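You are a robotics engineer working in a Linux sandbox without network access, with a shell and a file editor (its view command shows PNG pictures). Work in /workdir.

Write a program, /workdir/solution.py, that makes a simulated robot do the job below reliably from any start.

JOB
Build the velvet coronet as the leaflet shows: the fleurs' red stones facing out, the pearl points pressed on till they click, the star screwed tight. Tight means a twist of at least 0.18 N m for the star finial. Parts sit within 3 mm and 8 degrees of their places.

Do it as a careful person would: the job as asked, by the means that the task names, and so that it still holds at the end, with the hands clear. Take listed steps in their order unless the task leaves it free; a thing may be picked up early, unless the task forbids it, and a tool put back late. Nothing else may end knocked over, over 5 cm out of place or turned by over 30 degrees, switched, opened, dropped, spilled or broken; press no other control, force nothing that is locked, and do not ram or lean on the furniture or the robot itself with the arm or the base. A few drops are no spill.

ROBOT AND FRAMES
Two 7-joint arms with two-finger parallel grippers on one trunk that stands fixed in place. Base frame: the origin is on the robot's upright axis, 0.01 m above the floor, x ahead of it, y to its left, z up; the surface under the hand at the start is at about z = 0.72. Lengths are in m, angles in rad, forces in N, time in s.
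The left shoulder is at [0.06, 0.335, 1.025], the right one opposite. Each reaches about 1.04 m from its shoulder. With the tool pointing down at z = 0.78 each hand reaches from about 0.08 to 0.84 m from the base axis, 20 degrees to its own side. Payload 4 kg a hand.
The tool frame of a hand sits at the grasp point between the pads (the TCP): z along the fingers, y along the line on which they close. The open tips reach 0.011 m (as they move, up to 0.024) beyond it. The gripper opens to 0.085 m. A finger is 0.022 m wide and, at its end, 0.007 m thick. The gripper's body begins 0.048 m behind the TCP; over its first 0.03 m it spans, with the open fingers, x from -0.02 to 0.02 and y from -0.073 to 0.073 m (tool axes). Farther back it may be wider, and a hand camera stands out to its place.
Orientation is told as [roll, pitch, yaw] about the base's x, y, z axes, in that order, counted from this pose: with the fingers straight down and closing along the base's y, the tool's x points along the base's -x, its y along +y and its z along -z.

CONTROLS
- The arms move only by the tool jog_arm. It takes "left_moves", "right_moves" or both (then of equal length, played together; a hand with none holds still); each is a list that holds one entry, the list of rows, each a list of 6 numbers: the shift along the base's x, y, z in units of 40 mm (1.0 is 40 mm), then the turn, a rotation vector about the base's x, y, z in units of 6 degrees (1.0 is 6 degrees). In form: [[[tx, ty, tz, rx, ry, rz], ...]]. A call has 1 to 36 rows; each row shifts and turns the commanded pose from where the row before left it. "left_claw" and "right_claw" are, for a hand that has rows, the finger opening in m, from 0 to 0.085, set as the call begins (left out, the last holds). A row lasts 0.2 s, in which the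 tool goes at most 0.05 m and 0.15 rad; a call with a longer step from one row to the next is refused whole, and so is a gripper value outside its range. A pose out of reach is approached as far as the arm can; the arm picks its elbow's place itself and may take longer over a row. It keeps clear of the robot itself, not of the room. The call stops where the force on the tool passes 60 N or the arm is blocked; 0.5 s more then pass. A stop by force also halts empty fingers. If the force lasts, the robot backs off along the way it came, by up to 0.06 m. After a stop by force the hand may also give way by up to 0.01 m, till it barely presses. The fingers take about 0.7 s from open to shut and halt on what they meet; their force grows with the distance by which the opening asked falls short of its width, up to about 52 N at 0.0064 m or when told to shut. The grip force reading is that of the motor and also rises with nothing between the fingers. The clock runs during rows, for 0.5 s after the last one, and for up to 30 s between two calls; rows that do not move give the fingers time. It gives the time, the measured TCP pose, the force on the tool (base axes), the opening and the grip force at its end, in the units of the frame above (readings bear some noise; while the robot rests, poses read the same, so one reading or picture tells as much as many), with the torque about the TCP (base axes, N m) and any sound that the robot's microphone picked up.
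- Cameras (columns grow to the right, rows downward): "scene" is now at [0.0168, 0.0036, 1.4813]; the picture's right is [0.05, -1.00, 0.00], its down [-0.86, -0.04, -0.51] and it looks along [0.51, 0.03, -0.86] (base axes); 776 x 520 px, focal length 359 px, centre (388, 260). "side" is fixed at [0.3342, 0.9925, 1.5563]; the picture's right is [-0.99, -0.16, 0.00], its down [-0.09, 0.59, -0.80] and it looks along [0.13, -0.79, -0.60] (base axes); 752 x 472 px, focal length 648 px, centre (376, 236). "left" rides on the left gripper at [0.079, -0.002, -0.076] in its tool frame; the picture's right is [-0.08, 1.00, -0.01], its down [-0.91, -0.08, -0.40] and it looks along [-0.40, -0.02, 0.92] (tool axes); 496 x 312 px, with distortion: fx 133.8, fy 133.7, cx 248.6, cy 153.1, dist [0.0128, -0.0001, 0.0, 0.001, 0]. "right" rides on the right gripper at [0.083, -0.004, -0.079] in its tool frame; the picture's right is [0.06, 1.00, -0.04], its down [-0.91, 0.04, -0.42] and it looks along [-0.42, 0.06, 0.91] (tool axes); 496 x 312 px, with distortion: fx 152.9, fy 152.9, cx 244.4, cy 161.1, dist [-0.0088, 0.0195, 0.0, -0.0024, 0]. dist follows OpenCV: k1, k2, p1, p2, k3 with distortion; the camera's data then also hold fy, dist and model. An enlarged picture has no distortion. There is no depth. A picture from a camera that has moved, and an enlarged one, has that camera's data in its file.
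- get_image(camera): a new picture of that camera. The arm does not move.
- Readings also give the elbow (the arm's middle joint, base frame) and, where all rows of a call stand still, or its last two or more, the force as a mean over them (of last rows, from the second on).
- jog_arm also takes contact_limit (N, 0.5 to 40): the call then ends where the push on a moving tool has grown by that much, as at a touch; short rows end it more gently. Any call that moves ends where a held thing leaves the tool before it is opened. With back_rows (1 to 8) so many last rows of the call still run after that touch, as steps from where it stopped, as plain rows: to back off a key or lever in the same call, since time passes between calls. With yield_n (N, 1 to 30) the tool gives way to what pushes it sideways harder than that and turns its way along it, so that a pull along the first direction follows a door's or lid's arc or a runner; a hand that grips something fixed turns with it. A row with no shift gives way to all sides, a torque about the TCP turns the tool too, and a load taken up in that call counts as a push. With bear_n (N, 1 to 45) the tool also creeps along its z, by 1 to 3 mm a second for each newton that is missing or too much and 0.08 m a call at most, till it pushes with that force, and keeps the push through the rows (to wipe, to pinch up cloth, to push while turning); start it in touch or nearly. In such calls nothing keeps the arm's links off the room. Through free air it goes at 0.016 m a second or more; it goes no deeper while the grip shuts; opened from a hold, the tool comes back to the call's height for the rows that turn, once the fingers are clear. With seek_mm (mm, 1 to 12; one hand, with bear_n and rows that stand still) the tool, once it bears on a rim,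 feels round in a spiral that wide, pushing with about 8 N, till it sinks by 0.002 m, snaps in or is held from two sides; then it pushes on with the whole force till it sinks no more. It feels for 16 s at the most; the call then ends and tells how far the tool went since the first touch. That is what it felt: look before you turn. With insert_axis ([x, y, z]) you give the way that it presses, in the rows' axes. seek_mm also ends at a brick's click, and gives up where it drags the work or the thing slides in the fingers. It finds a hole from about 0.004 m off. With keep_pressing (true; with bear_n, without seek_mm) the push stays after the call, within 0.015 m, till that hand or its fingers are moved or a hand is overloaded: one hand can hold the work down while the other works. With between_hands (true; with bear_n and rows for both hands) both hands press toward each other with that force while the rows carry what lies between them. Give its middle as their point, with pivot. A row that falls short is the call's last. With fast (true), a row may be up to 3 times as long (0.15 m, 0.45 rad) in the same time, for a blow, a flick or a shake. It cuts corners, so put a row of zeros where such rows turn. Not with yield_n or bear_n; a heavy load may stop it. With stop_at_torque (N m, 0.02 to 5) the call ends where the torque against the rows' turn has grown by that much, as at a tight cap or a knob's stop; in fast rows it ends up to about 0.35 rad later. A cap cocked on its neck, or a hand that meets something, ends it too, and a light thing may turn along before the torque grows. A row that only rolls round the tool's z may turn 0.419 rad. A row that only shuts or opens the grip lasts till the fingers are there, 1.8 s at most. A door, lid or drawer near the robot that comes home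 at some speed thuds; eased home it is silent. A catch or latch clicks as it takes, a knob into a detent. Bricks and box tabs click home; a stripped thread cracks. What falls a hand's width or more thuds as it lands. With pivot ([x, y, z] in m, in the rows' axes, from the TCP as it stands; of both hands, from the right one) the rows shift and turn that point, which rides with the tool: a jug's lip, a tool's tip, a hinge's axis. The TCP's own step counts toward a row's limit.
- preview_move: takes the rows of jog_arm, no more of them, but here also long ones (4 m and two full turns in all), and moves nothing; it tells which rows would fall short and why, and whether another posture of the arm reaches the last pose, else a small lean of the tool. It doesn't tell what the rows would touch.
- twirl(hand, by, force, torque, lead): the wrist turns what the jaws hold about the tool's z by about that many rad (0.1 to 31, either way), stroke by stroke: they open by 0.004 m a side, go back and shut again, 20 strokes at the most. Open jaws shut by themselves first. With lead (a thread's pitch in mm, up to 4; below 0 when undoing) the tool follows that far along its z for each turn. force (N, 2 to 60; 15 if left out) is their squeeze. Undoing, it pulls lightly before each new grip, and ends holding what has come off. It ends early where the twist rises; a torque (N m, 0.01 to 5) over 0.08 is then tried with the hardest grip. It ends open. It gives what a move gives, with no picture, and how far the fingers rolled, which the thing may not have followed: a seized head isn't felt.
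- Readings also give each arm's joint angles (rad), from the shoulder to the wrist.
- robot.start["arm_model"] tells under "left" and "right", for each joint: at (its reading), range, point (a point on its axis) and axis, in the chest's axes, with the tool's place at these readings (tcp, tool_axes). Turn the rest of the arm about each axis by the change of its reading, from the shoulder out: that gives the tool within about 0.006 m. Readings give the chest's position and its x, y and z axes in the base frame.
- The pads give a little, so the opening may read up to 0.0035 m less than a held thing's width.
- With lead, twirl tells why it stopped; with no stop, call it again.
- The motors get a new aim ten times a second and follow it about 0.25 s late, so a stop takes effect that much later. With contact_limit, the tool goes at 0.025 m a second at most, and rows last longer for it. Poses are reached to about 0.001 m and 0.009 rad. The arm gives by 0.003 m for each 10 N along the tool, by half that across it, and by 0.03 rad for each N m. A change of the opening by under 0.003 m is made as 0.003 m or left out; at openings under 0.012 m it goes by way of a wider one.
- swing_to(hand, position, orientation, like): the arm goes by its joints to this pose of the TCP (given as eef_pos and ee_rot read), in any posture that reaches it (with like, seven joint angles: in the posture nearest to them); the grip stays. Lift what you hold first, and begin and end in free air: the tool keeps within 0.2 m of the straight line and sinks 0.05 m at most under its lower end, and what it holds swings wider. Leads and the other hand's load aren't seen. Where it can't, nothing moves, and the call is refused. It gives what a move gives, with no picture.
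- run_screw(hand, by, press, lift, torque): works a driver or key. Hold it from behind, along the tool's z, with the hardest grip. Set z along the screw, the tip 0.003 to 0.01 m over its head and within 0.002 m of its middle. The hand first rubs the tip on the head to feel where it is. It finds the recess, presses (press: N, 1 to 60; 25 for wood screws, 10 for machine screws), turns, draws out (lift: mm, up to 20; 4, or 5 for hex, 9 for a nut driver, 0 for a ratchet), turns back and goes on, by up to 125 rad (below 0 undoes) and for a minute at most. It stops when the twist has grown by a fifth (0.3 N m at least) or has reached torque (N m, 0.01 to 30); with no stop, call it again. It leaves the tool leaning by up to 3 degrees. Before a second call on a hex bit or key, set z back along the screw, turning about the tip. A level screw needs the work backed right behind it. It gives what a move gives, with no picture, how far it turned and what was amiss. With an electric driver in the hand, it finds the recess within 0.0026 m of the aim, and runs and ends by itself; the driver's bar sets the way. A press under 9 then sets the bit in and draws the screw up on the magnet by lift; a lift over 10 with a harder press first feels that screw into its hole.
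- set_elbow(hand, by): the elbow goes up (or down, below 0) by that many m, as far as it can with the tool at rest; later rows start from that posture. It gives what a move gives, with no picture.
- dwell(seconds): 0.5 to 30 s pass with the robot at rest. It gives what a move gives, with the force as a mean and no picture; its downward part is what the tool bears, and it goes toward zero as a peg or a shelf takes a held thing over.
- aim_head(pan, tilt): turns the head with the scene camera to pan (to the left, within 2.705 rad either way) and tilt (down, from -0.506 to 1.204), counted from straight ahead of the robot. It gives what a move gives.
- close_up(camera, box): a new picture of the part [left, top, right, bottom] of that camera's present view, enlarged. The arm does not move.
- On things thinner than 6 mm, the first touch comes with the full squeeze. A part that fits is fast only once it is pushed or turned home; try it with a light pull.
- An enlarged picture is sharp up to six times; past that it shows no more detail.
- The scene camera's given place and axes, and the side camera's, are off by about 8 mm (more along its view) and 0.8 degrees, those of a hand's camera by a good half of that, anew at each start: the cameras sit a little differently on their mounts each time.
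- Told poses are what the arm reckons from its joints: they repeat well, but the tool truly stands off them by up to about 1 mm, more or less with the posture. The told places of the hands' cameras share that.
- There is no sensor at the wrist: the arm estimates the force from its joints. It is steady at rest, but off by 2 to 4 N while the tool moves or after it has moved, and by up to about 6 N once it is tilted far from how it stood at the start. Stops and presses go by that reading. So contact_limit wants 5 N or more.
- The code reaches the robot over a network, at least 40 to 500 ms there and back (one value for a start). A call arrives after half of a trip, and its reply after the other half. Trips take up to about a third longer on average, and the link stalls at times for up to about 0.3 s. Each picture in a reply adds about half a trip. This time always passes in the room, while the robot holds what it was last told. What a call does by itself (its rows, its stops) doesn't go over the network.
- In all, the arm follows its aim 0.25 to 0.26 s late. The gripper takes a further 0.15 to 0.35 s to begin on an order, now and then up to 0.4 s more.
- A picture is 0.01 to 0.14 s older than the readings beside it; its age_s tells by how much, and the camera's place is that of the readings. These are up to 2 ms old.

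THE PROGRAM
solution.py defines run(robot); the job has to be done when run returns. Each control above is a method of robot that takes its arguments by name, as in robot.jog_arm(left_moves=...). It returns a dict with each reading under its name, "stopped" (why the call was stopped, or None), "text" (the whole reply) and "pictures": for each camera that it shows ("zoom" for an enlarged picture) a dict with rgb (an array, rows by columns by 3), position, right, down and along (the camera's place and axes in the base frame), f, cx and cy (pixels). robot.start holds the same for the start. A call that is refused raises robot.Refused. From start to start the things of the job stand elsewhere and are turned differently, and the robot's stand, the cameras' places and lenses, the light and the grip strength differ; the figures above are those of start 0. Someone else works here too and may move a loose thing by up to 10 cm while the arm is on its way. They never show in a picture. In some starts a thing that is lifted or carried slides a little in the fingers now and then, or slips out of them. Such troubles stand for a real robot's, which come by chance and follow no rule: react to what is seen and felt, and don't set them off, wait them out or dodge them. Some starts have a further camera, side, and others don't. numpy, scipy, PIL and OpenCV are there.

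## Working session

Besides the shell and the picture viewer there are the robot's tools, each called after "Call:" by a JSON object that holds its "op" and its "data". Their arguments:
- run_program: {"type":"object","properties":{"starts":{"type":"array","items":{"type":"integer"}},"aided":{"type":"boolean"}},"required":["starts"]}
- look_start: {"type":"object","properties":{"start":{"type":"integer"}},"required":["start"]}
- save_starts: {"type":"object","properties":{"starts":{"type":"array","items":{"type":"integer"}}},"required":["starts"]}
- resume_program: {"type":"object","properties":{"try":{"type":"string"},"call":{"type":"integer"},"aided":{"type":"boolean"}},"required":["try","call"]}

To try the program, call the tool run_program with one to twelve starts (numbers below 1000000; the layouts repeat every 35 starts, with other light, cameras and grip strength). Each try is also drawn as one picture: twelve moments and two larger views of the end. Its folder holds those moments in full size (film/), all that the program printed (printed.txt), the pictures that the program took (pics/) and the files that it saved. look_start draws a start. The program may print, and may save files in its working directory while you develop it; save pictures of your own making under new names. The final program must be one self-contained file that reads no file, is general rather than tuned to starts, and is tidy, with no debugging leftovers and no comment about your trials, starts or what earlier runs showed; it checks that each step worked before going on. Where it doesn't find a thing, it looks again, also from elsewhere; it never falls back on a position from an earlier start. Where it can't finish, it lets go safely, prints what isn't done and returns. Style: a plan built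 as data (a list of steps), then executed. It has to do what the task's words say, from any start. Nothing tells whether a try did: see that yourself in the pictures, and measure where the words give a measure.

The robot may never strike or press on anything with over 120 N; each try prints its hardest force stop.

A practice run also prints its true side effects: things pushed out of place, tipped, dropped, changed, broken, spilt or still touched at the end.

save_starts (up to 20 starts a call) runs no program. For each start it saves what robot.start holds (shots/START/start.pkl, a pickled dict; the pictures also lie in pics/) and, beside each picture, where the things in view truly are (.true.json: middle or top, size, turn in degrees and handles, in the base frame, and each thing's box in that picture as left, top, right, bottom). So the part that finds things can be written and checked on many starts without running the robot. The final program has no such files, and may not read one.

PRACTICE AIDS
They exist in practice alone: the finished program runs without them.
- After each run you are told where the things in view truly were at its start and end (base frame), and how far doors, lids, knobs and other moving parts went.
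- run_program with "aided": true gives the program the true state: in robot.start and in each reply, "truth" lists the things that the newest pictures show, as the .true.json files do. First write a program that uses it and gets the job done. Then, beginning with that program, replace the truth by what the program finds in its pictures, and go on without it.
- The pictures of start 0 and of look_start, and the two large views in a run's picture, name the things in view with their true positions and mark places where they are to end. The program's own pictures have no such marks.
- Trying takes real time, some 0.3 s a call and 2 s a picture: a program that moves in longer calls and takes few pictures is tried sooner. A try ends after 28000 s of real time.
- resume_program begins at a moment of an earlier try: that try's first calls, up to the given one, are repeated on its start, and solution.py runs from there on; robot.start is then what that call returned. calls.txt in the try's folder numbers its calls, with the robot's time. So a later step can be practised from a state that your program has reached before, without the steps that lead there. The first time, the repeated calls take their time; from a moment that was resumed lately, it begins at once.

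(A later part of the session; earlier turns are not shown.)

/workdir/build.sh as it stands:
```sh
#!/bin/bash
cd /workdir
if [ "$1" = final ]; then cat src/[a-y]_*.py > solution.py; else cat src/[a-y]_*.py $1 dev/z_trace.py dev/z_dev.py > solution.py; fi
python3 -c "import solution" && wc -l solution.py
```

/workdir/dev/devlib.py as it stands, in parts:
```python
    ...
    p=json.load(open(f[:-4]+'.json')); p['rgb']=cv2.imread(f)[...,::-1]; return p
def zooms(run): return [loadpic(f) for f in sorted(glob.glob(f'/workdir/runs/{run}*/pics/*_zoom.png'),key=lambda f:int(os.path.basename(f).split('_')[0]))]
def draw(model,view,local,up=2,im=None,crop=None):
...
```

View /workdir/view/a.png

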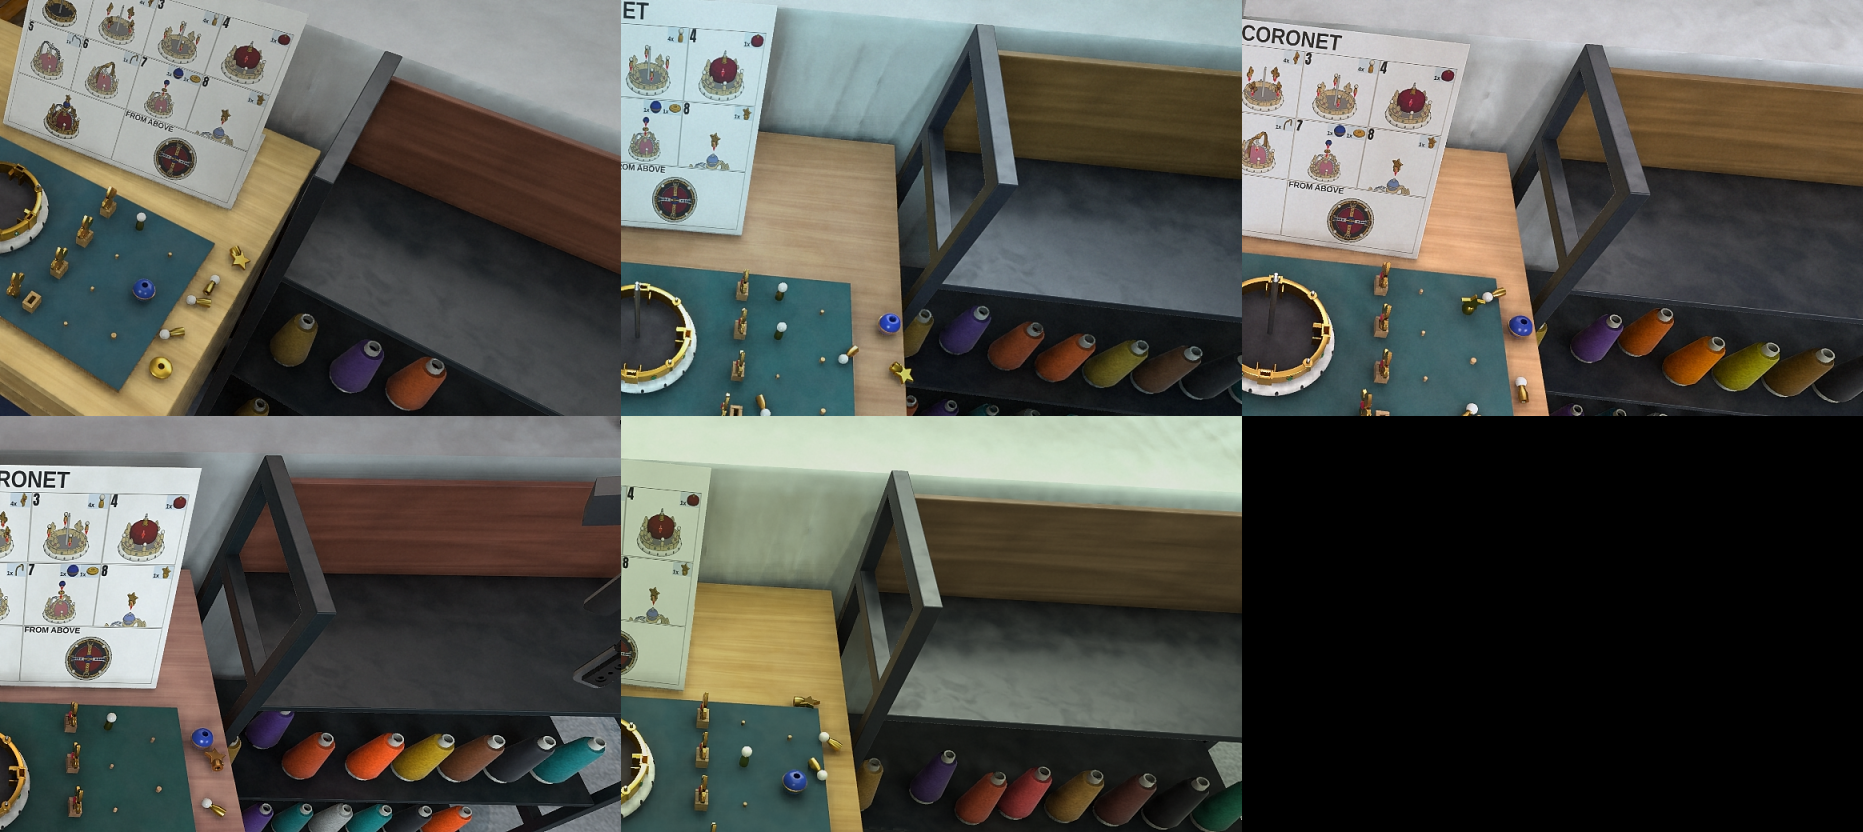

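Call:
{"op": "run_program", "data": {"starts": [26,27,28,29,30,31,32,33,34]}}

```text
start 26: the program ran to its end; ended at 1573 s after 845 calls; force stops 0; side effects: none; picture: runs/031_start26/film.png
truly, at the start (base frame, m): coronet band middle [0.566, 0.052, 0.806], turned -87.0 degrees; velvet dome middle [0.484, 0.257, 0.77], turned -87.0 degrees; silver arch middle [0.634, 0.37, 0.766], turned 1.0 degrees; gold arch middle [0.651, 0.267, 0.777], turned -87.0 degrees; gold fleur middle [0.47, -0.08, 0.763], turned 96.0 degrees; gold fleur middle [0.541, -0.092, 0.764], turned 93.0 degrees; gold fleur middle [0.608, -0.088, 0.764], turned 93.0 degrees; gold fleur middle [0.675, -0.084, 0.764], turned 93.0 degrees; gold collar middle [0.5, -0.284, 0.73], turned 118.0 degrees; blue orb middle [0.607, -0.269, 0.738], turned 178.0 degrees; pearl point middle [0.628, -0.294, 0.732], turned -123.0 degrees; pearl point middle [0.445, -0.147, 0.74], turned 48.0 degrees; pearl point middle [0.57, -0.262, 0.737], turned -63.0 degrees; pearl point middle [0.706, -0.278, 0.732], turned 64.0 degrees; star finial middle [0.661, -0.205, 0.752], turned -87.0 degrees; coronet board middle [0.566, 0.052, 0.737], turned -87.0 degrees
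truly, at the end (base frame, m): coronet band middle [0.565, 0.052, 0.806], turned -88.0 degrees; velvet dome middle [0.565, 0.051, 0.788], turned 132.0 degrees; silver arch middle [0.565, 0.051, 0.793], turned -88.0 degrees; gold arch middle [0.565, 0.051, 0.796], turned 2.0 degrees; gold fleur middle [0.568, -0.019, 0.788], turned -87.0 degrees; gold fleur middle [0.562, 0.122, 0.788], turned 92.0 degrees; gold fleur middle [0.494, 0.049, 0.788], turned -178.0 degrees; gold fleur middle [0.636, 0.054, 0.788], turned 2.0 degrees; gold collar middle [0.565, 0.052, 0.84], turned -168.0 degrees; blue orb middle [0.565, 0.052, 0.858], turned 65.0 degrees; pearl point middle [0.514, 0.099, 0.791], turned -3.0 degrees; pearl point middle [0.517, 0.0, 0.791], turned 168.0 degrees; pearl point middle [0.612, 0.103, 0.791], turned 22.0 degrees; pearl point middle [0.616, 0.004, 0.791], turned -161.0 degrees; star finial middle [0.565, 0.052, 0.889], turned 176.0 degrees
The coronet is built.

start 27: the program ran to its end; ended at 851 s after 513 calls; force stops 0; side effects: none; picture: runs/031_start27/film.png
truly, at the start (base frame, m): coronet band middle [0.628, 0.05, 0.808], turned -104.0 degrees; velvet dome middle [0.609, 0.276, 0.77], turned -104.0 degrees; silver arch middle [0.716, 0.25, 0.775], turned -104.0 degrees; gold arch middle [0.777, 0.236, 0.778], turned -104.0 degrees; gold fleur middle [0.488, -0.08, 0.763], turned 76.0 degrees; gold fleur middle [0.56, -0.085, 0.764], turned 76.0 degrees; gold fleur middle [0.627, -0.101, 0.764], turned 76.0 degrees; gold fleur middle [0.694, -0.117, 0.764], turned 76.0 degrees; gold collar middle [0.486, -0.194, 0.738], turned -104.0 degrees; blue orb middle [0.586, -0.253, 0.747], turned 151.0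 degrees; pearl point middle [0.427, -0.2, 0.74], turned -110.0 degrees; pearl point middle [0.445, -0.123, 0.74], turned 74.0 degrees; pearl point middle [0.614, -0.159, 0.75], turned -104.0 degrees; pearl point middle [0.702, -0.308, 0.731], turned -88.0 degrees; star finial middle [0.637, -0.285, 0.735], turned 155.0 degrees; coronet board middle [0.628, 0.05, 0.736], turned -104.0 degrees
truly, at the end (base frame, m): coronet band middle [0.628, 0.05, 0.808], turned -104.0 degrees; velvet dome middle [0.628, 0.049, 0.79], turned 178.0 degrees; silver arch middle [0.629, 0.05, 0.795], turned 76.0 degrees; gold arch middle [0.777, 0.236, 0.778], turned -104.0 degrees; gold fleur middle [0.61, -0.021, 0.789], turned -104.0 degrees; gold fleur middle [0.699, 0.032, 0.789], turned -14.0 degrees; gold fleur middle [0.557, 0.068, 0.789], turned 166.0 degrees; gold fleur middle [0.646, 0.121, 0.789], turned 75.0 degrees; gold collar middle [0.486, -0.194, 0.738], turned -104.0 degrees; blue orb middle [0.586, -0.253, 0.747], turned 151.0 degrees; pearl point middle [0.591, 0.111, 0.792], turned -104.0 degrees; pearl point middle [0.69, 0.087, 0.792], turned -15.0 degrees; pearl point middle [0.665, -0.012, 0.792], turned 118.0 degrees; pearl point middle [0.566, 0.013, 0.792], turned 50.0 degrees; star finial middle [0.637, -0.286, 0.735], turned 155.0 degrees
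Stopped: there is no room to grip the gold arch.
Not done: the gold arch, the collar, the orb, the star.

start 28: the program ran to its end; ended at 1544 s after 806 calls; force stops 0; side effects: none; picture: runs/031_start28/film.png
truly, at the start (base frame, m): coronet band middle [0.613, 0.053, 0.812], turned -97.0 degrees; velvet dome middle [0.568, 0.279, 0.774], turned -97.0 degrees; silver arch middle [0.678, 0.265, 0.778], turned -97.0 degrees; gold arch middle [0.741, 0.257, 0.781], turned -97.0 degrees; gold fleur middle [0.49, -0.081, 0.767], turned 83.0 degrees; gold fleur middle [0.56, -0.09, 0.767], turned 83.0 degrees; gold fleur middle [0.629, -0.099, 0.767], turned 83.0 degrees; gold fleur middle [0.698, -0.108, 0.767], turned 83.0 degrees; gold collar middle [0.541, -0.25, 0.741], turned 67.0 degrees; blue orb middle [0.645, -0.292, 0.741], turned 104.0 degrees; pearl point middle [0.449, -0.171, 0.743], turned -103.0 degrees; pearl point middle [0.45, -0.268, 0.734], turned 56.0 degrees; pearl point middle [0.476, -0.131, 0.743], turned -151.0 degrees; pearl point middle [0.691, -0.167, 0.753], turned -97.0 degrees; star finial middle [0.573, -0.311, 0.733], turned 31.0 degrees; coronet board middle [0.613, 0.053, 0.739], turned -97.0 degrees
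truly, at the end (base frame, m): coronet band middle [0.614, 0.054, 0.812], turned -98.0 degrees; velvet dome middle [0.614, 0.055, 0.793], turned -135.0 degrees; silver arch middle [0.614, 0.055, 0.798], turned 82.0 degrees; gold arch middle [0.614, 0.055, 0.801], turned 172.0 degrees; gold fleur middle [0.604, -0.019, 0.793], turned -99.0 degrees; gold fleur middle [0.624, 0.128, 0.793], turned 82.0 degrees; gold fleur middle [0.541, 0.065, 0.793], turned 172.0 degrees; gold fleur middle [0.688, 0.045, 0.793], turned -8.0 degrees; gold collar middle [0.615, 0.054, 0.847], turned -147.0 degrees; blue orb middle [0.614, 0.055, 0.866], turned 174.0 degrees; pearl point middle [0.672, 0.098, 0.796], turned -128.0 degrees; pearl point middle [0.556, 0.011, 0.796], turned -145.0 degrees; pearl point middle [0.57, 0.113, 0.796], turned 157.0 degrees; pearl point middle [0.658, -0.004, 0.796], turned 49.0 degrees; star finial middle [0.614, 0.054, 0.898], turned 116.0 degrees
The coronet is built.

start 29: the program ran to its end; ended at 1385 s after 847 calls; force stops 0; side effects: none; picture: runs/031_start29/film.png
truly, at the start (base frame, m): coronet band middle [0.542, -0.005, 0.816], turned -85.0 degrees; velvet dome middle [0.455, 0.198, 0.78], turned -85.0 degrees; silver arch middle [0.562, 0.207, 0.784], turned -85.0 degrees; gold arch middle [0.623, 0.212, 0.787], turned -85.0 degrees; gold fleur middle [0.453, -0.156, 0.774], turned 95.0 degrees; gold fleur middle [0.52, -0.15, 0.774], turned 95.0 degrees; gold fleur middle [0.586, -0.145, 0.774], turned 95.0 degrees; gold fleur middle [0.653, -0.14, 0.774], turned 95.0 degrees; gold collar middle [0.6, -0.334, 0.74], turned -26.0 degrees; blue orb middle [0.421, -0.202, 0.756], turned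 -177.0 degrees; pearl point middle [0.53, -0.332, 0.741], turned 158.0 degrees; pearl point middle [0.469, -0.184, 0.75], turned 6.0 degrees; pearl point middle [0.591, -0.202, 0.76], turned -85.0 degrees; pearl point middle [0.677, -0.352, 0.741], turned -100.0 degrees; star finial middle [0.641, -0.261, 0.762], turned -85.0 degrees; coronet board middle [0.542, -0.005, 0.747], turned -85.0 degrees
truly, at the end (base frame, m): coronet band middle [0.584, -0.054, 0.816], turned -85.0 degrees; velvet dome middle [0.583, -0.054, 0.798], turned 64.0 degrees; silver arch middle [0.584, -0.054, 0.803], turned -85.0 degrees; gold arch middle [0.584, -0.054, 0.806], turned -175.0 degrees; gold fleur middle [0.59, -0.124, 0.798], turned -85.0 degrees; gold fleur middle [0.655, -0.047, 0.798], turned 5.0 degrees; gold fleur middle [0.513, -0.06, 0.798], turned -175.0 degrees; gold fleur middle [0.577, 0.018, 0.798], turned 95.0 degrees; gold collar middle [0.584, -0.054, 0.85], turned 67.0 degrees; blue orb middle [0.584, -0.054, 0.868], turned 30.0 degrees; pearl point middle [0.53, -0.009, 0.801], turned 39.0 degrees; pearl point middle [0.629, 0.0, 0.801], turned 136.0 degrees; pearl point middle [0.637, -0.099, 0.801], turned -154.0 degrees; pearl point middle [0.539, -0.107, 0.801], turned 25.0 degrees; star finial middle [0.584, -0.054, 0.899], turned 133.0 degrees
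The coronet is built.

start 30: the program ran to its end; ended at 1641 s after 902 calls; force stops 0; side effects: none; picture: runs/031_start30/film.png
truly, at the start (base frame, m): coronet band middle [0.487, -0.04, 0.814], turned -92.0 degrees; velvet dome middle [0.42, 0.186, 0.775], turned -92.0 degrees; silver arch middle [0.535, 0.182, 0.78], turned -92.0 degrees; gold arch middle [0.599, 0.18, 0.783], turned -92.0 degrees; gold fleur middle [0.36, -0.168, 0.768], turned 98.0 degrees; gold fleur middle [0.446, -0.192, 0.769], turned 88.0 degrees; gold fleur middle [0.518, -0.194, 0.769], turned 88.0 degrees; gold fleur middle [0.589, -0.197, 0.769], turned 88.0 degrees; gold collar middle [0.393, -0.318, 0.741], turned -92.0 degrees; blue orb middle [0.354, -0.356, 0.75], turned -179.0 degrees; pearl point middle [0.392, -0.242, 0.743], turned 53.0 degrees; pearl point middle [0.474, -0.376, 0.739], turned -95.0 degrees; pearl point middle [0.515, -0.255, 0.754], turned -92.0 degrees; pearl point middle [0.537, -0.394, 0.734], turned 14.0 degrees; star finial middle [0.562, -0.324, 0.756], turned -92.0 degrees; coronet board middle [0.487, -0.04, 0.74], turned -92.0 degrees
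truly, at the end (base frame, m): coronet band middle [0.486, -0.039, 0.814], turned -92.0 degrees; velvet dome middle [0.485, -0.039, 0.795], turned 117.0 degrees; silver arch middle [0.486, -0.039, 0.8], turned -93.0 degrees; gold arch middle [0.486, -0.038, 0.803], turned -2.0 degrees; gold fleur middle [0.41, -0.036, 0.794], turned 178.0 degrees; gold fleur middle [0.482, -0.115, 0.794], turned -91.0 degrees; gold fleur middle [0.46, 0.019, 0.773], turned 115.0 degrees; gold fleur middle [0.562, -0.042, 0.794], turned -3.0 degrees; gold collar middle [0.486, -0.038, 0.85], turned -69.0 degrees; blue orb middle [0.486, -0.038, 0.869], turned 141.0 degrees; pearl point middle [0.541, 0.012, 0.798], turned 72.0 degrees; pearl point middle [0.435, 0.016, 0.798], turned -122.0 degrees; pearl point middle [0.536, -0.094, 0.798], turned -83.0 degrees; pearl point middle [0.431, -0.089, 0.798], turned 43.0 degrees; star finial middle [0.486, -0.039, 0.903], turned 103.0 degrees
The coronet is built.

start 31: the program ran to its end; ended at 1410 s after 856 calls; force stops 0; side effects: none; picture: runs/031_start31/film.png
truly, at the start (base frame, m): coronet band middle [0.554, 0.033, 0.806], turned -59.0 degrees; velvet dome middle [0.337, 0.28, 0.768], turned -134.0 degrees; silver arch middle [0.477, 0.23, 0.774], turned -59.0 degrees; gold arch middle [0.528, 0.261, 0.777], turned -59.0 degrees; gold fleur middle [0.551, -0.16, 0.763], turned 109.0 degrees; gold fleur middle [0.6, -0.105, 0.764], turned 121.0 degrees; gold fleur middle [0.656, -0.07, 0.764], turned 121.0 degrees; gold fleur middle [0.713, -0.035, 0.764], turned 121.0 degrees; gold collar middle [0.617, -0.31, 0.73], turned 130.0 degrees; blue orb middle [0.686, -0.28, 0.739], turned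 -122.0 degrees; pearl point middle [0.727, -0.235, 0.732], turned 33.0 degrees; pearl point middle [0.594, -0.272, 0.74], turned 87.0 degrees; pearl point middle [0.787, -0.223, 0.732], turned -92.0 degrees; pearl point middle [0.743, -0.084, 0.75], turned -59.0 degrees; star finial middle [0.852, -0.148, 0.731], turned -143.0 degrees; coronet board middle [0.554, 0.033, 0.737], turned -59.0 degrees
truly, at the end (base frame, m): coronet band middle [0.555, 0.034, 0.806], turned -58.0 degrees; velvet dome middle [0.554, 0.034, 0.788], turned 77.0 degrees; silver arch middle [0.554, 0.033, 0.793], turned -58.0 degrees; gold arch middle [0.554, 0.033, 0.796], turned -148.0 degrees; gold fleur middle [0.518, 0.094, 0.788], turned 122.0 degrees; gold fleur middle [0.614, 0.071, 0.788], turned 32.0 degrees; gold fleur middle [0.592, -0.026, 0.788], turned -58.0 degrees; gold fleur middle [0.495, -0.004, 0.788], turned -148.0 degrees; gold collar middle [0.555, 0.034, 0.84], turned -155.0 degrees; blue orb middle [0.555, 0.034, 0.857], turned 130.0 degrees; pearl point middle [0.539, -0.034, 0.791], turned 91.0 degrees; pearl point middle [0.57, 0.101, 0.791], turned 61.0 degrees; pearl point middle [0.487, 0.05, 0.791], turned -14.0 degrees; pearl point middle [0.622, 0.018, 0.791], turned -95.0 degrees; star finial middle [0.555, 0.034, 0.889], turned -40.0 degrees
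The coronet is built.

start 32: the simulator could not run this start; take another

start 33: the program ran to its end; ended at 1197 s after 663 calls; force stops 0; side effects: none; picture: runs/031_start33/film.png
truly, at the start (base frame, m): coronet band middle [0.445, -0.124, 0.818], turned -102.0 degrees; velvet dome middle [0.418, 0.103, 0.78], turned -102.0 degrees; silver arch middle [0.527, 0.081, 0.785], turned -102.0 degrees; gold arch middle [0.588, 0.068, 0.788], turned -102.0 degrees; gold fleur middle [0.305, -0.266, 0.773], turned 53.0 degrees; gold fleur middle [0.382, -0.261, 0.774], turned 78.0 degrees; gold fleur middle [0.45, -0.275, 0.774], turned 78.0 degrees; gold fleur middle [0.518, -0.289, 0.774], turned 78.0 degrees; gold collar middle [0.267, -0.295, 0.747], turned 81.0 degrees; blue orb middle [0.323, -0.443, 0.747], turned 65.0 degrees; pearl point middle [0.252, -0.377, 0.749], turned 62.0 degrees; pearl point middle [0.37, -0.319, 0.759], turned -102.0 degrees; pearl point middle [0.419, -0.431, 0.749], turned 177.0 degrees; pearl point middle [0.486, -0.479, 0.741], turned 178.0 degrees; star finial middle [0.471, -0.406, 0.762], turned -102.0 degrees; coronet board middle [0.445, -0.124, 0.746], turned -102.0 degrees
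truly, at the end (base frame, m): coronet band middle [0.447, -0.127, 0.818], turned -101.0 degrees; velvet dome middle [0.448, -0.127, 0.799], turned 128.0 degrees; silver arch middle [0.447, -0.127, 0.804], turned -102.0 degrees; gold arch middle [0.446, -0.127, 0.807], turned 168.0 degrees; gold fleur middle [0.374, -0.112, 0.799], turned 168.0 degrees; gold fleur middle [0.432, -0.198, 0.799], turned -100.0 degrees; gold fleur middle [0.461, -0.054, 0.799], turned 80.0 degrees; gold fleur middle [0.519, -0.141, 0.799], turned -11.0 degrees; gold collar middle [0.447, -0.127, 0.853], turned 145.0 degrees; blue orb middle [0.447, -0.127, 0.871], turned 41.0 degrees; pearl point middle [0.407, -0.067, 0.802], turned 49.0 degrees; pearl point middle [0.487, -0.187, 0.802], turned -100.0 degrees; pearl point middle [0.507, -0.087, 0.802], turned 77.0 degrees; pearl point middle [0.387, -0.167, 0.802], turned -26.0 degrees; star finial middle [0.447, -0.127, 0.904], turned -88.0 degrees
The coronet is built.

start 34: the program ran to its end; ended at 1448 s after 789 calls; force stops 0; side effects: none; picture: runs/031_start34/film.png
truly, at the start (base frame, m): coronet band middle [0.46, -0.091, 0.813], turned -94.0 degrees; velvet dome middle [0.407, 0.215, 0.776], turned 118.0 degrees; silver arch middle [0.512, 0.122, 0.78], turned -94.0 degrees; gold arch middle [0.574, 0.118, 0.783], turned -94.0 degrees; gold fleur middle [0.327, -0.212, 0.768], turned 84.0 degrees; gold fleur middle [0.416, -0.235, 0.769], turned 86.0 degrees; gold fleur middle [0.485, -0.239, 0.769], turned 86.0 degrees; gold fleur middle [0.554, -0.244, 0.769], turned 86.0 degrees; gold collar middle [0.362, -0.355, 0.743], turned -94.0 degrees; blue orb middle [0.395, -0.427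, 0.743], turned 66.0 degrees; pearl point middle [0.32, -0.385, 0.745], turned 159.0 degrees; pearl point middle [0.344, -0.422, 0.736], turned 92.0 degrees; pearl point middle [0.31, -0.316, 0.745], turned 146.0 degrees; pearl point middle [0.613, -0.454, 0.736], turned -64.0 degrees; star finial middle [0.499, -0.465, 0.734], turned -10.0 degrees; coronet board middle [0.46, -0.091, 0.742], turned -94.0 degrees
truly, at the end (base frame, m): coronet band middle [0.458, -0.088, 0.813], turned -97.0 degrees; velvet dome middle [0.458, -0.088, 0.795], turned 36.0 degrees; silver arch middle [0.458, -0.088, 0.8], turned -97.0 degrees; gold arch middle [0.458, -0.088, 0.802], turned -7.0 degrees; gold fleur middle [0.45, -0.162, 0.794], turned -96.0 degrees; gold fleur middle [0.467, -0.015, 0.794], turned 85.0 degrees; gold fleur middle [0.531, -0.097, 0.794], turned -7.0 degrees; gold fleur middle [0.385, -0.08, 0.794], turned 174.0 degrees; gold collar middle [0.458, -0.088, 0.848], turned -82.0 degrees; blue orb middle [0.458, -0.089, 0.866], turned 113.0 degrees; pearl point middle [0.515, -0.044, 0.797], turned 83.0 degrees; pearl point middle [0.402, -0.133, 0.797], turned 21.0 degrees; pearl point middle [0.503, -0.145, 0.797], turned 129.0 degrees; pearl point middle [0.414, -0.032, 0.797], turned -143.0 degrees; star finial middle [0.458, -0.088, 0.899], turned 145.0 degrees
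truly, parts that move: teal mailer left inner wall turns from 90 (shut) to 0 (open) degrees: -0 at the start, -0 to -0 on the way, -0 at the end; teal mailer front wall turns from 90 (shut) to 0 (open) degrees: 0 at the start, 0 to 0 on the way, 0 at the end; teal mailer left front ear turns from 90 (shut) to 0 (open) degrees: -0 at the start, -0 to -0 on the way, -0 at the end
The coronet is built.
```

```bash
cd /workdir; ./build.sh; cat dev/z_trace.py dev/z_dev.py | head -220
```

```text
2478 solution.py

import re as re_
TRACE=[]
def log(*a):
    r=globals().get('REC'); n=(r.i if 'i' in vars(r) else len(r.log)) if r else 0
    TRACE.append('[%d] '%n+' '.join('%.2f'%x if isinstance(x,(float,np.floating)) else '('+' '.join('%.1f'%v for v in x)+')' if isinstance(x,np.ndarray) else str(x) for x in a))
    if globals().get('ECHO'): print(TRACE[-1])
def spy(owner,name,after=None,before=None):
    if not isinstance(owner,dict) and isinstance(vars(owner)[name],staticmethod): setattr(owner,name,lambda s,*a,f0=getattr(owner,name):f0(*a))
    f=owner[name] if isinstance(owner,dict) else getattr(owner,name)
    def g(*a,**k):
        b=before(*a,**k) if before else None
        r=f(*a,**k)
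        if after: after(r,b,*a,**k)
        return r
    if isinstance(owner,dict): owner[name]=g
    else: setattr(owner,name,g)
TN={'fleur':'gold fleur','dome':'velvet dome','collar':'gold collar','orb':'blue orb','star':'star finial','band':'coronet band'}
def yaw_of(T): return float(np.degrees(np.arctan2(T[1,0],T[0,0])))
def tilt_of(T): return int(round(np.degrees(np.arccos(np.clip(T[2,2],-1,1)))))
U=np.array([1e3]*3+[1/DEG]*3)
def vs(p):
    if not p.known: return 'LOST'
    c=[t for t in (REC.truth or []) if t['name']==TN.get(p.kind.name,p.kind.name)]
    if not c: return 't%d'%tilt_of(p.pose)
    q=apply(p.pose,(p.kind.corners.min(0)+p.kind.corners.max(0))/2); t=min(c,key=lambda t:length(t['centre']-q))
    return 'e(%.1f %.1f %.1f)'%tuple((q-t['centre'])*1e3)+' t%d/%d'%(tilt_of(p.pose),t['tilt'])
def brd(b,p): return apply(inverse(b.board.pose),p.position)*1e3 if p.known else ''
def merit(S,p,views): return S.judged(p.kind,[S.screened(v,p) for v in views],p.pose,np.multiply(IN_PLACE,.6))[0] if p.known else 0.
def low(b,p):
    c=apply(p.pose,p.kind.corners); return float((c[:,2]-b.level(c)).min()*1e3)
def rs(r): return '%s %s tilt%d w%.0f open%.0f cost %.1f'%(r.arm.hand,r.grip.use,180-tilt_of(r.tool),r.grip.width*1e3,r.opening*1e3,r.cost)
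def intool(arm,a,b): return along(inverse(arm.pose),difference(a,b))*U
_ti=Trouble.__init__
def _t(s,*a): _ti(s,*a); log('TROUBLE',*a)
Trouble.__init__=_t
spy(globals(),'take_bearings',lambda r,_,*a:log('bearings k',r[0].size*100,vs(r[0].band),'table',(difference(np.eye(4),inverse(r[0].board.pose)@r[0].table)*U)[[0,1,5]]))
spy(Sight,'survey',lambda r,_,S,*a:log('survey',*[p.kind.name[:2]+':'+('%.0f,%.0f'%tuple(brd(S.bench,p)[:2]) if p.known else 'MISS') for p in S.bench.loose()]))
spy(Sight,'inspect',lambda r,_,S,p,views,*a:log(' inspect',p.kind.name,brd(S.bench,p),merit(S,p,views),vs(p)))
spy(Sight,'confirm',lambda r,b,S,p,views:log(' confirm',difference(b,p.pose)*U,merit(S,p,views[-1:]),'low',low(S.bench,p),vs(p)),lambda S,p,v:p.pose)
#spy(Sight,'measure',lambda r,b,S,arm:log(' measure',intool(arm,b,arm.load.pose),merit(S,arm.load,[r]),vs(arm.load)),lambda S,arm:arm.load.pose)
spy(Sight,'take_aim',lambda r,b,S,arm:log(' aim',intool(arm,arm.pose@b[0],arm.load.pose),'band',(difference(b[1],S.bench.band.pose)*U)[[0,1,5]],vs(S.bench.band),'part',vs(arm.load)),lambda S,arm:(arm.load.local,S.bench.band.pose))
spy(Sight,'sees_in_place',lambda r,_,S,p,views:log(' inplace',r,*(lambda m,f:(m,difference(p.pose,f)*U))(*S.judged(p.kind,[S.screened(v,p) for v in views],p.pose,FROM_NEAR)),vs(p)))
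spy(Fitter,'mount',None,lambda F,st:log('STEP',st,'clock',F.rig.readings['clock']))
spy(Fitter,'close_in',lambda r,_,F,re:log(' gripped',re.arm.opening*1e3,difference(re.tool,re.arm.pose)*U),lambda F,re:log(' close_in',rs(re)))
spy(Fitter,'hand_over',None,lambda F,re:log(' hand_over',apply(inverse(F.bench.board.pose),re.frame[:3,3])*1e3))
spy(Planner,'laying',lambda re,_,P,*a:log(' laying',*((rs(re),apply(inverse(P.bench.board.pose),re.frame[:3,3])*1e3) if re else ['NONE'])))
spy(Fitter,'insert',lambda r,_,F,st,re:log(' inserted',difference(re.tool,re.arm.pose)*U,'F',re.arm.reading('force')),lambda F,st,re:log(' insert',rs(re)))
spy(Fitter,'twist',lambda r,b,F,arm,a,**k:log(' twist',a/DEG,'did',(b-yaw_of(arm.pose))%360,'z',(arm.load.position[2]-arm.load.kind.half-F.bench.band.position[2])/F.bench.mm,'yaw',(yaw_of(arm.load.pose)-yaw_of(F.bench.band.pose))%180,'T',float(arm.reading('ft_torque')[2]),'F',arm.reading('force'),'w',arm.opening*1e3,'j7',float(arm.reading('joint angles')[6])),lambda F,arm,*a,**k:yaw_of(arm.pose))
spy(Arm,'bear',lambda r,b,arm,f,*a:f>40 and log(' bear',difference(b,arm.pose)*U,'F',arm.reading('force')),lambda arm,*a:arm.pose)
spy(Rig,'call',lambda r,_,rig,c,**k:(r.get('stopped') or r.get('heard') or 'out of reach' in r['text'] or 'fall short' in r['text']) and log('  !',c,(r.get('stopped') or '').split(': ',1)[-1].split(';')[0].replace('the force on the tool changed by as much as was asked','touch')[:70],r.get('heard') or '',*[re_.sub(r'(, \d+)+','',l)[:160] for l in r['text'].split('\n') if 'reach' in l or 'short' in l]))
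STATES=[]
def note(tag,rig,b,**more):
    r=globals().get('REC'); n=(r.i if 'i' in vars(r) else len(r.log))
    nm=lambda c:None if c is None else getattr(c,'hand','band')
    for k,v in list(more.items()):
        if isinstance(v,Reach): more[k]=dict(arm=v.arm.hand,grip=vars(v.grip),frame=v.frame,opening=v.opening,cost=v.cost) if v.arm else None
    STATES.append(dict(n=n,tag=tag,band=b.band.pose,board=b.board.pose,size=b.size,leaflet=b.leaflet.pose,table=b.table,parts=[(p.local,nm(p.carrier)) for p in b.parts],
        readings={k:v for k,v in rig.readings.items() if k!='pictures'},arms={h:(a.offset,a.aim,b.parts.index(a.load) if a.load else None,a.grip and vars(a.grip)) for h,a in rig.arms.items()},
        cams={k:c.correction for k,c in rig.cameras.items()},**more))
spy(Planner,'fetching',lambda r,_,P,f:note('fetch',P.arms[0].rig,P.bench,reach=r,frame=f,seat=P.seats[0],kind=P.kind.name))
spy(Fitter,'close_in',None,lambda F,re:note('close_in',F.rig,F.bench,reach=re))
spy(Fitter,'insert',None,lambda F,st,re:note('insert',F.rig,F.bench,reach=re,step=PLAN.index(st)))
spy(Fitter,'mount',None,lambda F,st:note('mount',F.rig,F.bench,step=PLAN.index(st)))
spy(Mover,'travel',None,lambda M,arm,*g,opening=None:note('travel',M.rig,M.bench,hand=arm.hand,goals=g,opening=opening))
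for _n in ('inspect','confirm','sees_in_place'): spy(Sight,_n,None,lambda S,p,v,*a,_n=_n:note(_n,S.rig,S.bench,part=S.bench.parts.index(p),views=[x.key for x in v]))
def ncall(*a): return REC.i if 'i' in vars(REC) else len(REC.log)
def _key(v,b,cam,*a): v.key=(cam.name,range(b,ncall()),[s.points for s in v.blinds],v.pose)
spy(Camera,'look',_key,ncall)


# ---------------------------------------------------------------- DEV ONLY
import pickle, time, os, traceback
np.set_printoptions(precision=3, suppress=True, linewidth=200)
class Recorder:
    def __init__(s, robot):
        s._r=robot; s.start=robot.start; s.Refused=robot.Refused; s.log=[]; s.truth={}; s.wait=0
        s._note(robot.start)
    def _note(s,rep):
        if rep.get('truth'): s.truth=rep['truth']
    def __getattr__(s,name):
        if name.startswith('_'): raise AttributeError(name)
        def f(**a):
            t=time.time()
            try: rep=getattr(s._r,name)(**a)
            except s.Refused as e:
                s.log.append((name,a,str(e))); raise
            s.wait+=time.time()-t; rep=dict(rep,real=time.time()-t)
            s._note(rep); s.log.append((name,a,strip(rep))); return rep
        return f
def strip(rep):
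    d=dict(rep); d['pictures']={k:{**p,'rgb':cv2.imencode('.png',p['rgb'],[cv2.IMWRITE_PNG_COMPRESSION,1])[1]} for k,p in rep.get('pictures',{}).items()}
    return d
_run=run
def run(robot):
    global REC
    REC=Recorder(robot); t=time.time()
    try: _run(REC)
    except Exception: print('CRASH',traceback.format_exc()[-900:])
    finally:
        pickle.dump((strip(robot.start),REC.log),open('rec.pkl','wb'))
        pickle.dump(STATES,open('states.pkl','wb'))
        open('trace.txt','w').write('\n'.join(TRACE)+'\n')
        print('real %.0f wait %.0f cpu %.0f calls %d pics %d'%(time.time()-t,REC.wait,time.process_time(),len(REC.log),sum(n=='close_up' for n,_,_ in REC.log)))
```

View /workdir/runs/031_start30/film.png

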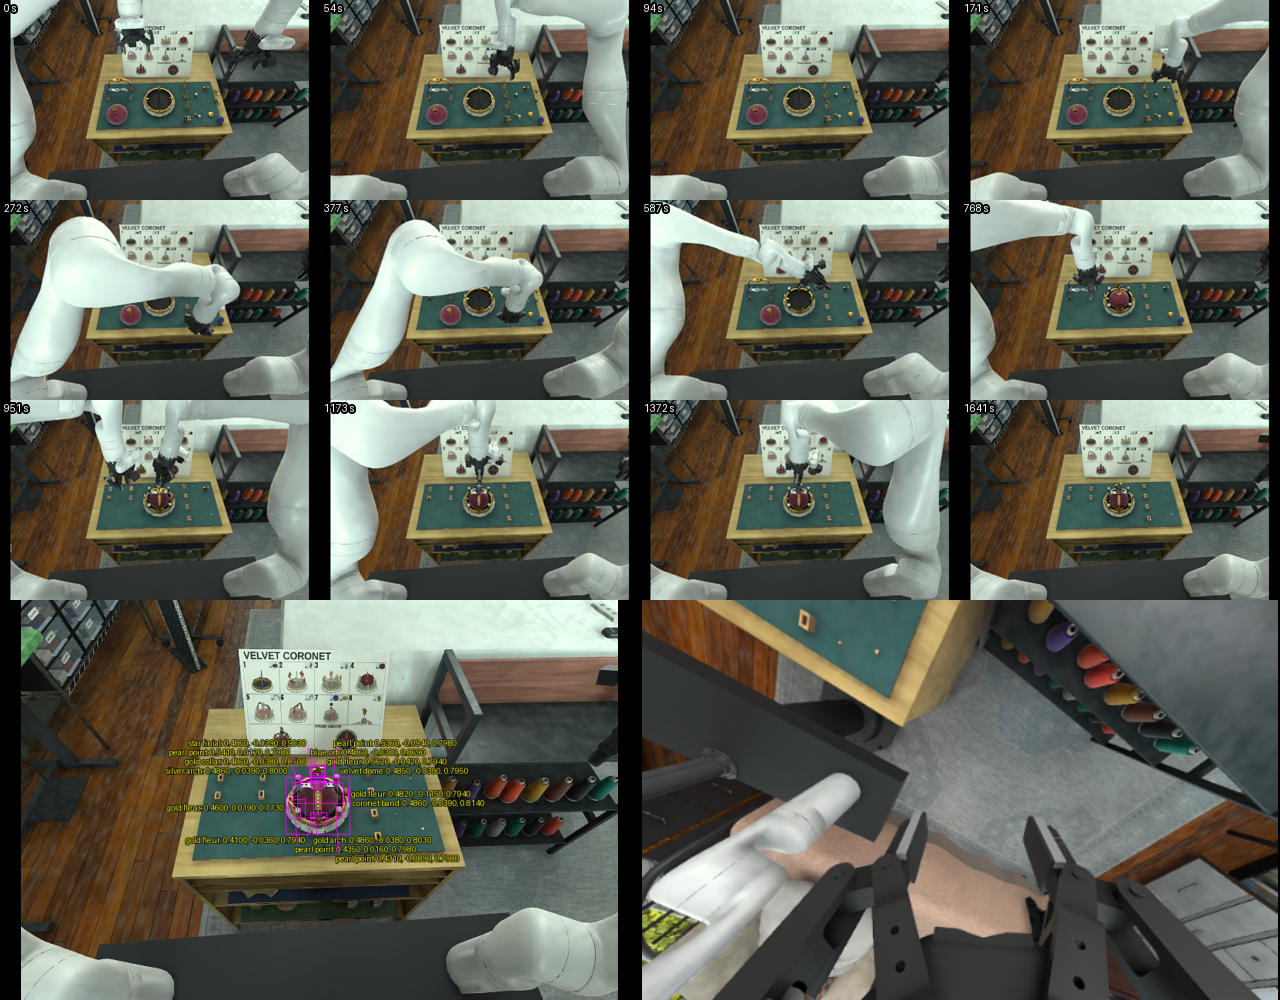

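```bash
cd /workdir && ls runs/031_start30/pics/*.png | wc -l; ls runs/031_start30/pics/*.png | sed 's/.*pics.//; s/_zoom.png//' | tr '\n' ' '; echo; cat runs/031_start30/pics/012_zoom.json 2>/dev/null | head -30; cat src/i_sight.py
```

```text
186
000_left.png 000_right.png 000_scene.png 000_side.png 007 008 012 015 019 023 027 030 036 040 044 047 052 056 060 061 062 063 064 065 066 071 075 079 089 090 091 092 100 101 107 110 114 123 124 125 126 133 134 140 143 147 156 157 158 159 166 167 172 176 179 188 189 190 191 198 199 205 208 211 220 221 222 223 232 233 238 242 245 254 255 267 268 269 270 278 279 285 288 291 300 301 313 314 315 316 324 325 331 334 337 347 348 360 361 362 363 372 373 379 382 385 386 387 388 389 390 393 418 423 427 430 438 439 440 441 458 459 464 467 471 479 480 481 482 488 489 495 498 501 509 510 511 512 519 520 525 528 531 539 540 542 543 549 550 555 558 561 570 571 572 573 579 580 585 588 591 599 600 601 602 633 634 635 636 673 676 680 688 689 690 691 722 723 724 725 732 733 734 735 962 963 
{"position": [0.3744, -0.1391, 0.9861], "right": [-0.0788, 0.9959, -0.0449], "down": [0.7095, 0.0877, 0.6993], "along": [0.7004, 0.0233, -0.7135], "f": 348.2, "cx": 67.5, "cy": 291.8, "age_s": 0.021}

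# ---------------------------------------------------------------- finding the parts

CONVINCING = 0.17
FROM_AFAR = (3 * MM, 3 * MM, MM, 0.03, 0.03, 0.25)
FROM_NEAR = (3 * MM, 3 * MM, 3 * MM, 0.15, 0.15, 0.25)
IN_FINGERS = (3 * MM, 0.5 * MM, 3 * MM, 0.02, 0.2, 0.02)
IN_PLACE = (0.5 * MM, 0.5 * MM, 0.5 * MM, 0.015, 0.015, 0.015)


class Sight:
    """Keeps the bench's knowledge in step with what the cameras show."""

    def __init__(self, rig, bench):
        self.rig, self.bench = rig, bench
        self.mirages = []

    def screened(self, view, thing=None):
        """The view with all other known things as blinds."""
        view = copy.copy(view)
        view.blinds = view.blinds + placed(self.bench.board.pose, self.bench.stands.model) + self.bench.blinds(thing)
        return view

    def learn_grounds(self, view):
        bench = self.bench
        pixels = np.array(list(itertools.product(*(np.linspace(4, side - 5, 40) for side in view.size))))
        spots = view.on_level(pixels, bench.board.position[2])
        spots = spots[bench.on_table(spots) & self.screened(view).shows(spots)]
        view.learn_grounds(spots[~bench.on_felt(spots, 6 * MM)], spots[bench.on_felt(spots)],
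                           apply(bench.board.pose, bench.board_cloud))
        return view

    def chart(self, view, frame, low, high, cell, sought=None):
        """A chart with the known things left out, all but the band's base, on which a part may have fallen."""
        chart = Chart(view, frame, low, high, cell)
        for thing in self.bench.known(sought):
            chart.cover([solid for solid in thing.kind.model if solid.paint != "fur"], thing.pose)
        return chart

    def settled(self, kind, frame, view):
        """The pose moved along the line of sight till the part rests on what is under it."""
        ray = frame[:3, 3] - view.pose[:3, 3]
        for _ in range(2):
            corners = apply(frame, kind.corners)
            frame = pose(ray / ray[2] * (self.bench.level(corners) - corners[:, 2]).max()) @ frame
        return frame

    @staticmethod
    def judged(kind, views, guess, doubt, axes=np.eye(4)):
        """How convincingly the views show a part near a guessed pose, and its pose."""
        frame, result = fit_pose(kind.model, views, guess, doubt, doubt[0], 4, axes)
        matches = [match for view in views for match in paintwork(kind.model, view, frame)]
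        return result.score * np.mean(matches or 0) * ramp(max(result.shares), 0, 0.4), frame

    def judged_both_ways(self, kind, views, guess, doubt, axes=np.eye(4)):
        """The same, but a part with a front and a back may turn out to face the other way."""
        usual = self.judged(kind, views, guess, doubt, axes)
        turned = self.judged(kind, views, guess @ turn(z=np.pi), doubt, axes) if kind.folds == 1 else usual
        return turned if turned[0] > 1.3 * usual[0] else usual

    def ranked(self, kind, views, guesses, doubt, count=2, axes=np.eye(4)):
        """The merits and poses that fits from these guesses lead to; the best few are jolted and fitted again."""
        found = sorted((self.judged(kind, views, guess, doubt, axes) for guess in guesses), key=first, reverse=True)
        jolts = [along(axes, side * six) for six in np.diag(doubt) for side in (-1, 1)
                 if six[:3].sum() > 2 * MM or six[3:].sum() > 0.1]
        for index in range(min(count, len(found))):
            merit = 0
            while found[index][0] > merit + 0.02:
                merit, frame = found[index]
                found[index] = max([found[index], *(self.judged(kind, views, moved(frame, jolt), doubt, axes)
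                                                    for jolt in jolts)], key=first)
        return sorted(found, key=first, reverse=True)

    def guesses(self, kind, chart, spots, reach, rests, count):
        """The likeliest poses round these spots of a chart, only a few in any one place."""
        starts = [shift(*spot) @ rest for spot in spots for rest in rests]
        found = [entry for start in starts
                 for entry in chart.slide(kind.outline(apply(inverse(start), chart.eye)), start, reach, 2)]
        chosen = []
        for _, frame in sorted(found, key=first, reverse=True):
            rivals = [other for other in chosen if length((other - frame)[:2, 3]) < 0.8 * kind.radius]
            new = len(rivals) < 3 and all(kind.error(other, frame)[1] > 25 * DEG for other in rivals)
            if new and self.bench.on_table(frame[:3, 3]):
                chosen.append(frame)
            if len(chosen) == count:
                break
        return [self.settled(kind, frame, chart.view) for frame in chosen]

    def claim(self, kind, chart, guesses):
        """Gives the best of these poses to the parts of that kind that are still missing."""
        view, missing = self.screened(chart.view), self.bench.missing(kind)
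        for merit, frame in self.ranked(kind, [view], guesses, FROM_AFAR, len(missing) + 2):
            doubts = sum(other is kind and length(spot - frame[:3, 3]) < 0.02 for other, spot in self.mirages)
            plausible = doubts < 2 and self.bench.on_table(frame[:3, 3]) and not self.bench.in_wall(frame[:3, 3])
            if missing and merit > CONVINCING and plausible and chart.openness(apply(frame, kind.cloud)) > 0.55:
                missing.pop().put(self.settled(kind, frame, view))
                chart.cover(kind.model, frame)

    def is_gone(self, part, view):
        """Whether a part's place is in plain view, and the part is not there."""
        view = self.screened(view, part)
        return (view.shows(apply(part.pose, part.kind.cloud)).mean() > 0.6
                and self.judged(part.kind, [view], part.pose, FROM_AFAR)[0] < CONVINCING)

    def survey(self, view):
        """Finds the loose parts that a view of the bench shows, the large kinds first."""
        bench = self.bench
        for part in bench.loose():
            if part.known and self.is_gone(part, view):
                part.put(None)
        chart = self.chart(view, bench.board.pose, (-0.56, -0.3), (0.56, 0.38), 0.9 * MM)
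        spots = np.array(list(itertools.product(np.linspace(-0.36, 0.36, 7), np.linspace(-0.165, 0.195, 4), (0,))))
        spots = spots[view.shows(apply(bench.board.pose, spots))]
        for kind in bench.kinds.values():
            for rests in (kind.rests, kind.rests + kind.falls):
                if bench.missing(kind):
                    count = 3 * len(bench.missing(kind)) + 9
                    self.claim(kind, chart, self.guesses(kind, chart, spots, 0.062, rests, count) + bench.homes(kind))
            if bench.homes(kind):
                chart.cover(bench.stands.model, bench.board.pose)

    def inspect(self, part, views, least=CONVINCING):
        """Finds a loose part in close views, or forgets its place if it is not there."""
        kind, span = part.kind, 1.8 * part.kind.radius + 0.03
        ground = shift(*part.position[:2], self.bench.level(part.position))
        charts = [self.chart(view, ground, [-span] * 2, [span] * 2, kind.radius / 35, part) for view in views]
        guesses = [part.pose @ turn(y=pitch * DEG) @ turn(z=yaw * DEG) for pitch in range(0, 360, 72) for yaw in (0, 180)]
        guesses += [guess for chart in charts for guess in self.guesses(kind, chart, [(0, 0)], 0.025,
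                                                                        kind.rests + kind.falls, 5)]
        found = [(merit - 3 * length(frame[:3, 3] - part.position), frame)
                 for merit, frame in self.ranked(kind, [self.screened(view, part) for view in views], guesses, FROM_NEAR)
                 if all(length(frame[:3, 3] - other.position) > 9 * MM for other in self.bench.known(part))
                 and not self.bench.in_wall(frame[:3, 3])]
        merit, frame = max(found, key=first, default=(0, None))
        if merit < least:
            self.mirages.append((kind, part.position))
        part.put(frame if merit >= least else None)

    def confirm(self, part, views):
        """Refines a part's pose with one more view, the last. If that shows the place, the part must still be there."""
        views = [self.screened(view, part) for view in views]
        frame = self.judged(part.kind, views, part.pose, FROM_NEAR)[1]
        shown = views[-1].shows(apply(part.pose, part.kind.cloud)).mean() > 0.25
        if shown and self.judged(part.kind, views[-1:], frame, IN_PLACE)[0] < 0.7 * CONVINCING:
            raise Trouble(f"the {part.kind.name} is no longer where it was")
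        part.put(part.kind.nearest(frame, part.pose), part.carrier)

    def measure(self, arm, views):
        """Finds how the load sits in the fingers; a view from the side comes last."""
        part, kind = arm.load, arm.load.kind
        views = [self.screened(view, part) for view in views]
        plane = pose(part.position, views[-1].pose[:3, :3]) @ DOWN
        chart = Chart(views[-1], plane, [-2 * kind.radius - 0.02] * 2, [2 * kind.radius + 0.02] * 2, kind.radius / 45)
        starts = [inverse(plane) @ moved(part.pose, along(arm.pose, (0, 0, 0, 0, pitch * DEG, 0)))
                  for pitch in range(-40, 41, 8)]
        found = sorted((chart.slide(kind.outline(apply(inverse(start), chart.eye)), start, 0.015)[0]
                        for start in starts), key=first, reverse=True)
        eye = views[-1].pose[:3, 3]
        guesses = [pose((frame[:3, 3] - eye) * ((part.position - frame[:3, 3]) @ arm.pose[:3, 1])
                        / ((frame[:3, 3] - eye) @ arm.pose[:3, 1])) @ frame for _, frame in found[:3]]
        usual = self.judged_both_ways(kind, views, part.pose, np.multiply(IN_FINGERS, 0.6), arm.pose)
        slid = self.ranked(kind, views, guesses, IN_FINGERS, 1, arm.pose)[0]
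        merit, frame = slid if slid[0] > 1.25 * usual[0] else usual
        if merit < 0.7 * CONVINCING:
            raise Trouble(f"the {kind.name} cannot be made out in the fingers")
        part.put(frame, arm)

    def follow_band(self, view):
        """Finds the band again, further afield if it is not where it was."""
        band, view = self.bench.band, self.screened(view, self.bench.band)
        frame, result = fit_pose(band.kind.model, [view], band.pose, upright(4 * MM, 1e-5, 0.05), 4 * MM)
        far, score = find_band(band.kind, view, band.pose, 0.11, yaws=np.arange(-15, 16, 5) * DEG)
        if max(score, result.score) < 0.2:
            raise Trouble("the band cannot be made out")
        band.put(far if score > result.score else frame)

    def take_aim(self, arm):
        """Measures the load and the band against each other, with the cameras of both hands."""
        part, band = arm.load, self.bench.band
        cameras = arm.camera, arm.other.camera
        close = [camera.look(part.surroundings(8 * MM)) for camera in cameras]
        wide = [camera.look(apply(band.pose, band.kind.cloud * 1.1)) for camera in cameras]
        self.follow_band(wide[0])
        seen = fit_pose(band.kind.model, [self.screened(wide[1], band)], band.pose, upright(2 * MM, MM, 0.01), 3 * MM)[0]
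        close[1].pose = band.pose @ inverse(seen) @ close[1].pose
        self.measure(arm, close)

    def sees_in_place(self, part, views):
        views = [self.screened(view, part) for view in views]
        merit, frame = self.judged_both_ways(part.kind, views, part.pose, FROM_NEAR)
        distance, angle = part.kind.error(frame, part.pose)
        return merit > 1.2 * CONVINCING and distance < 5 * MM and angle < 10 * DEG
```

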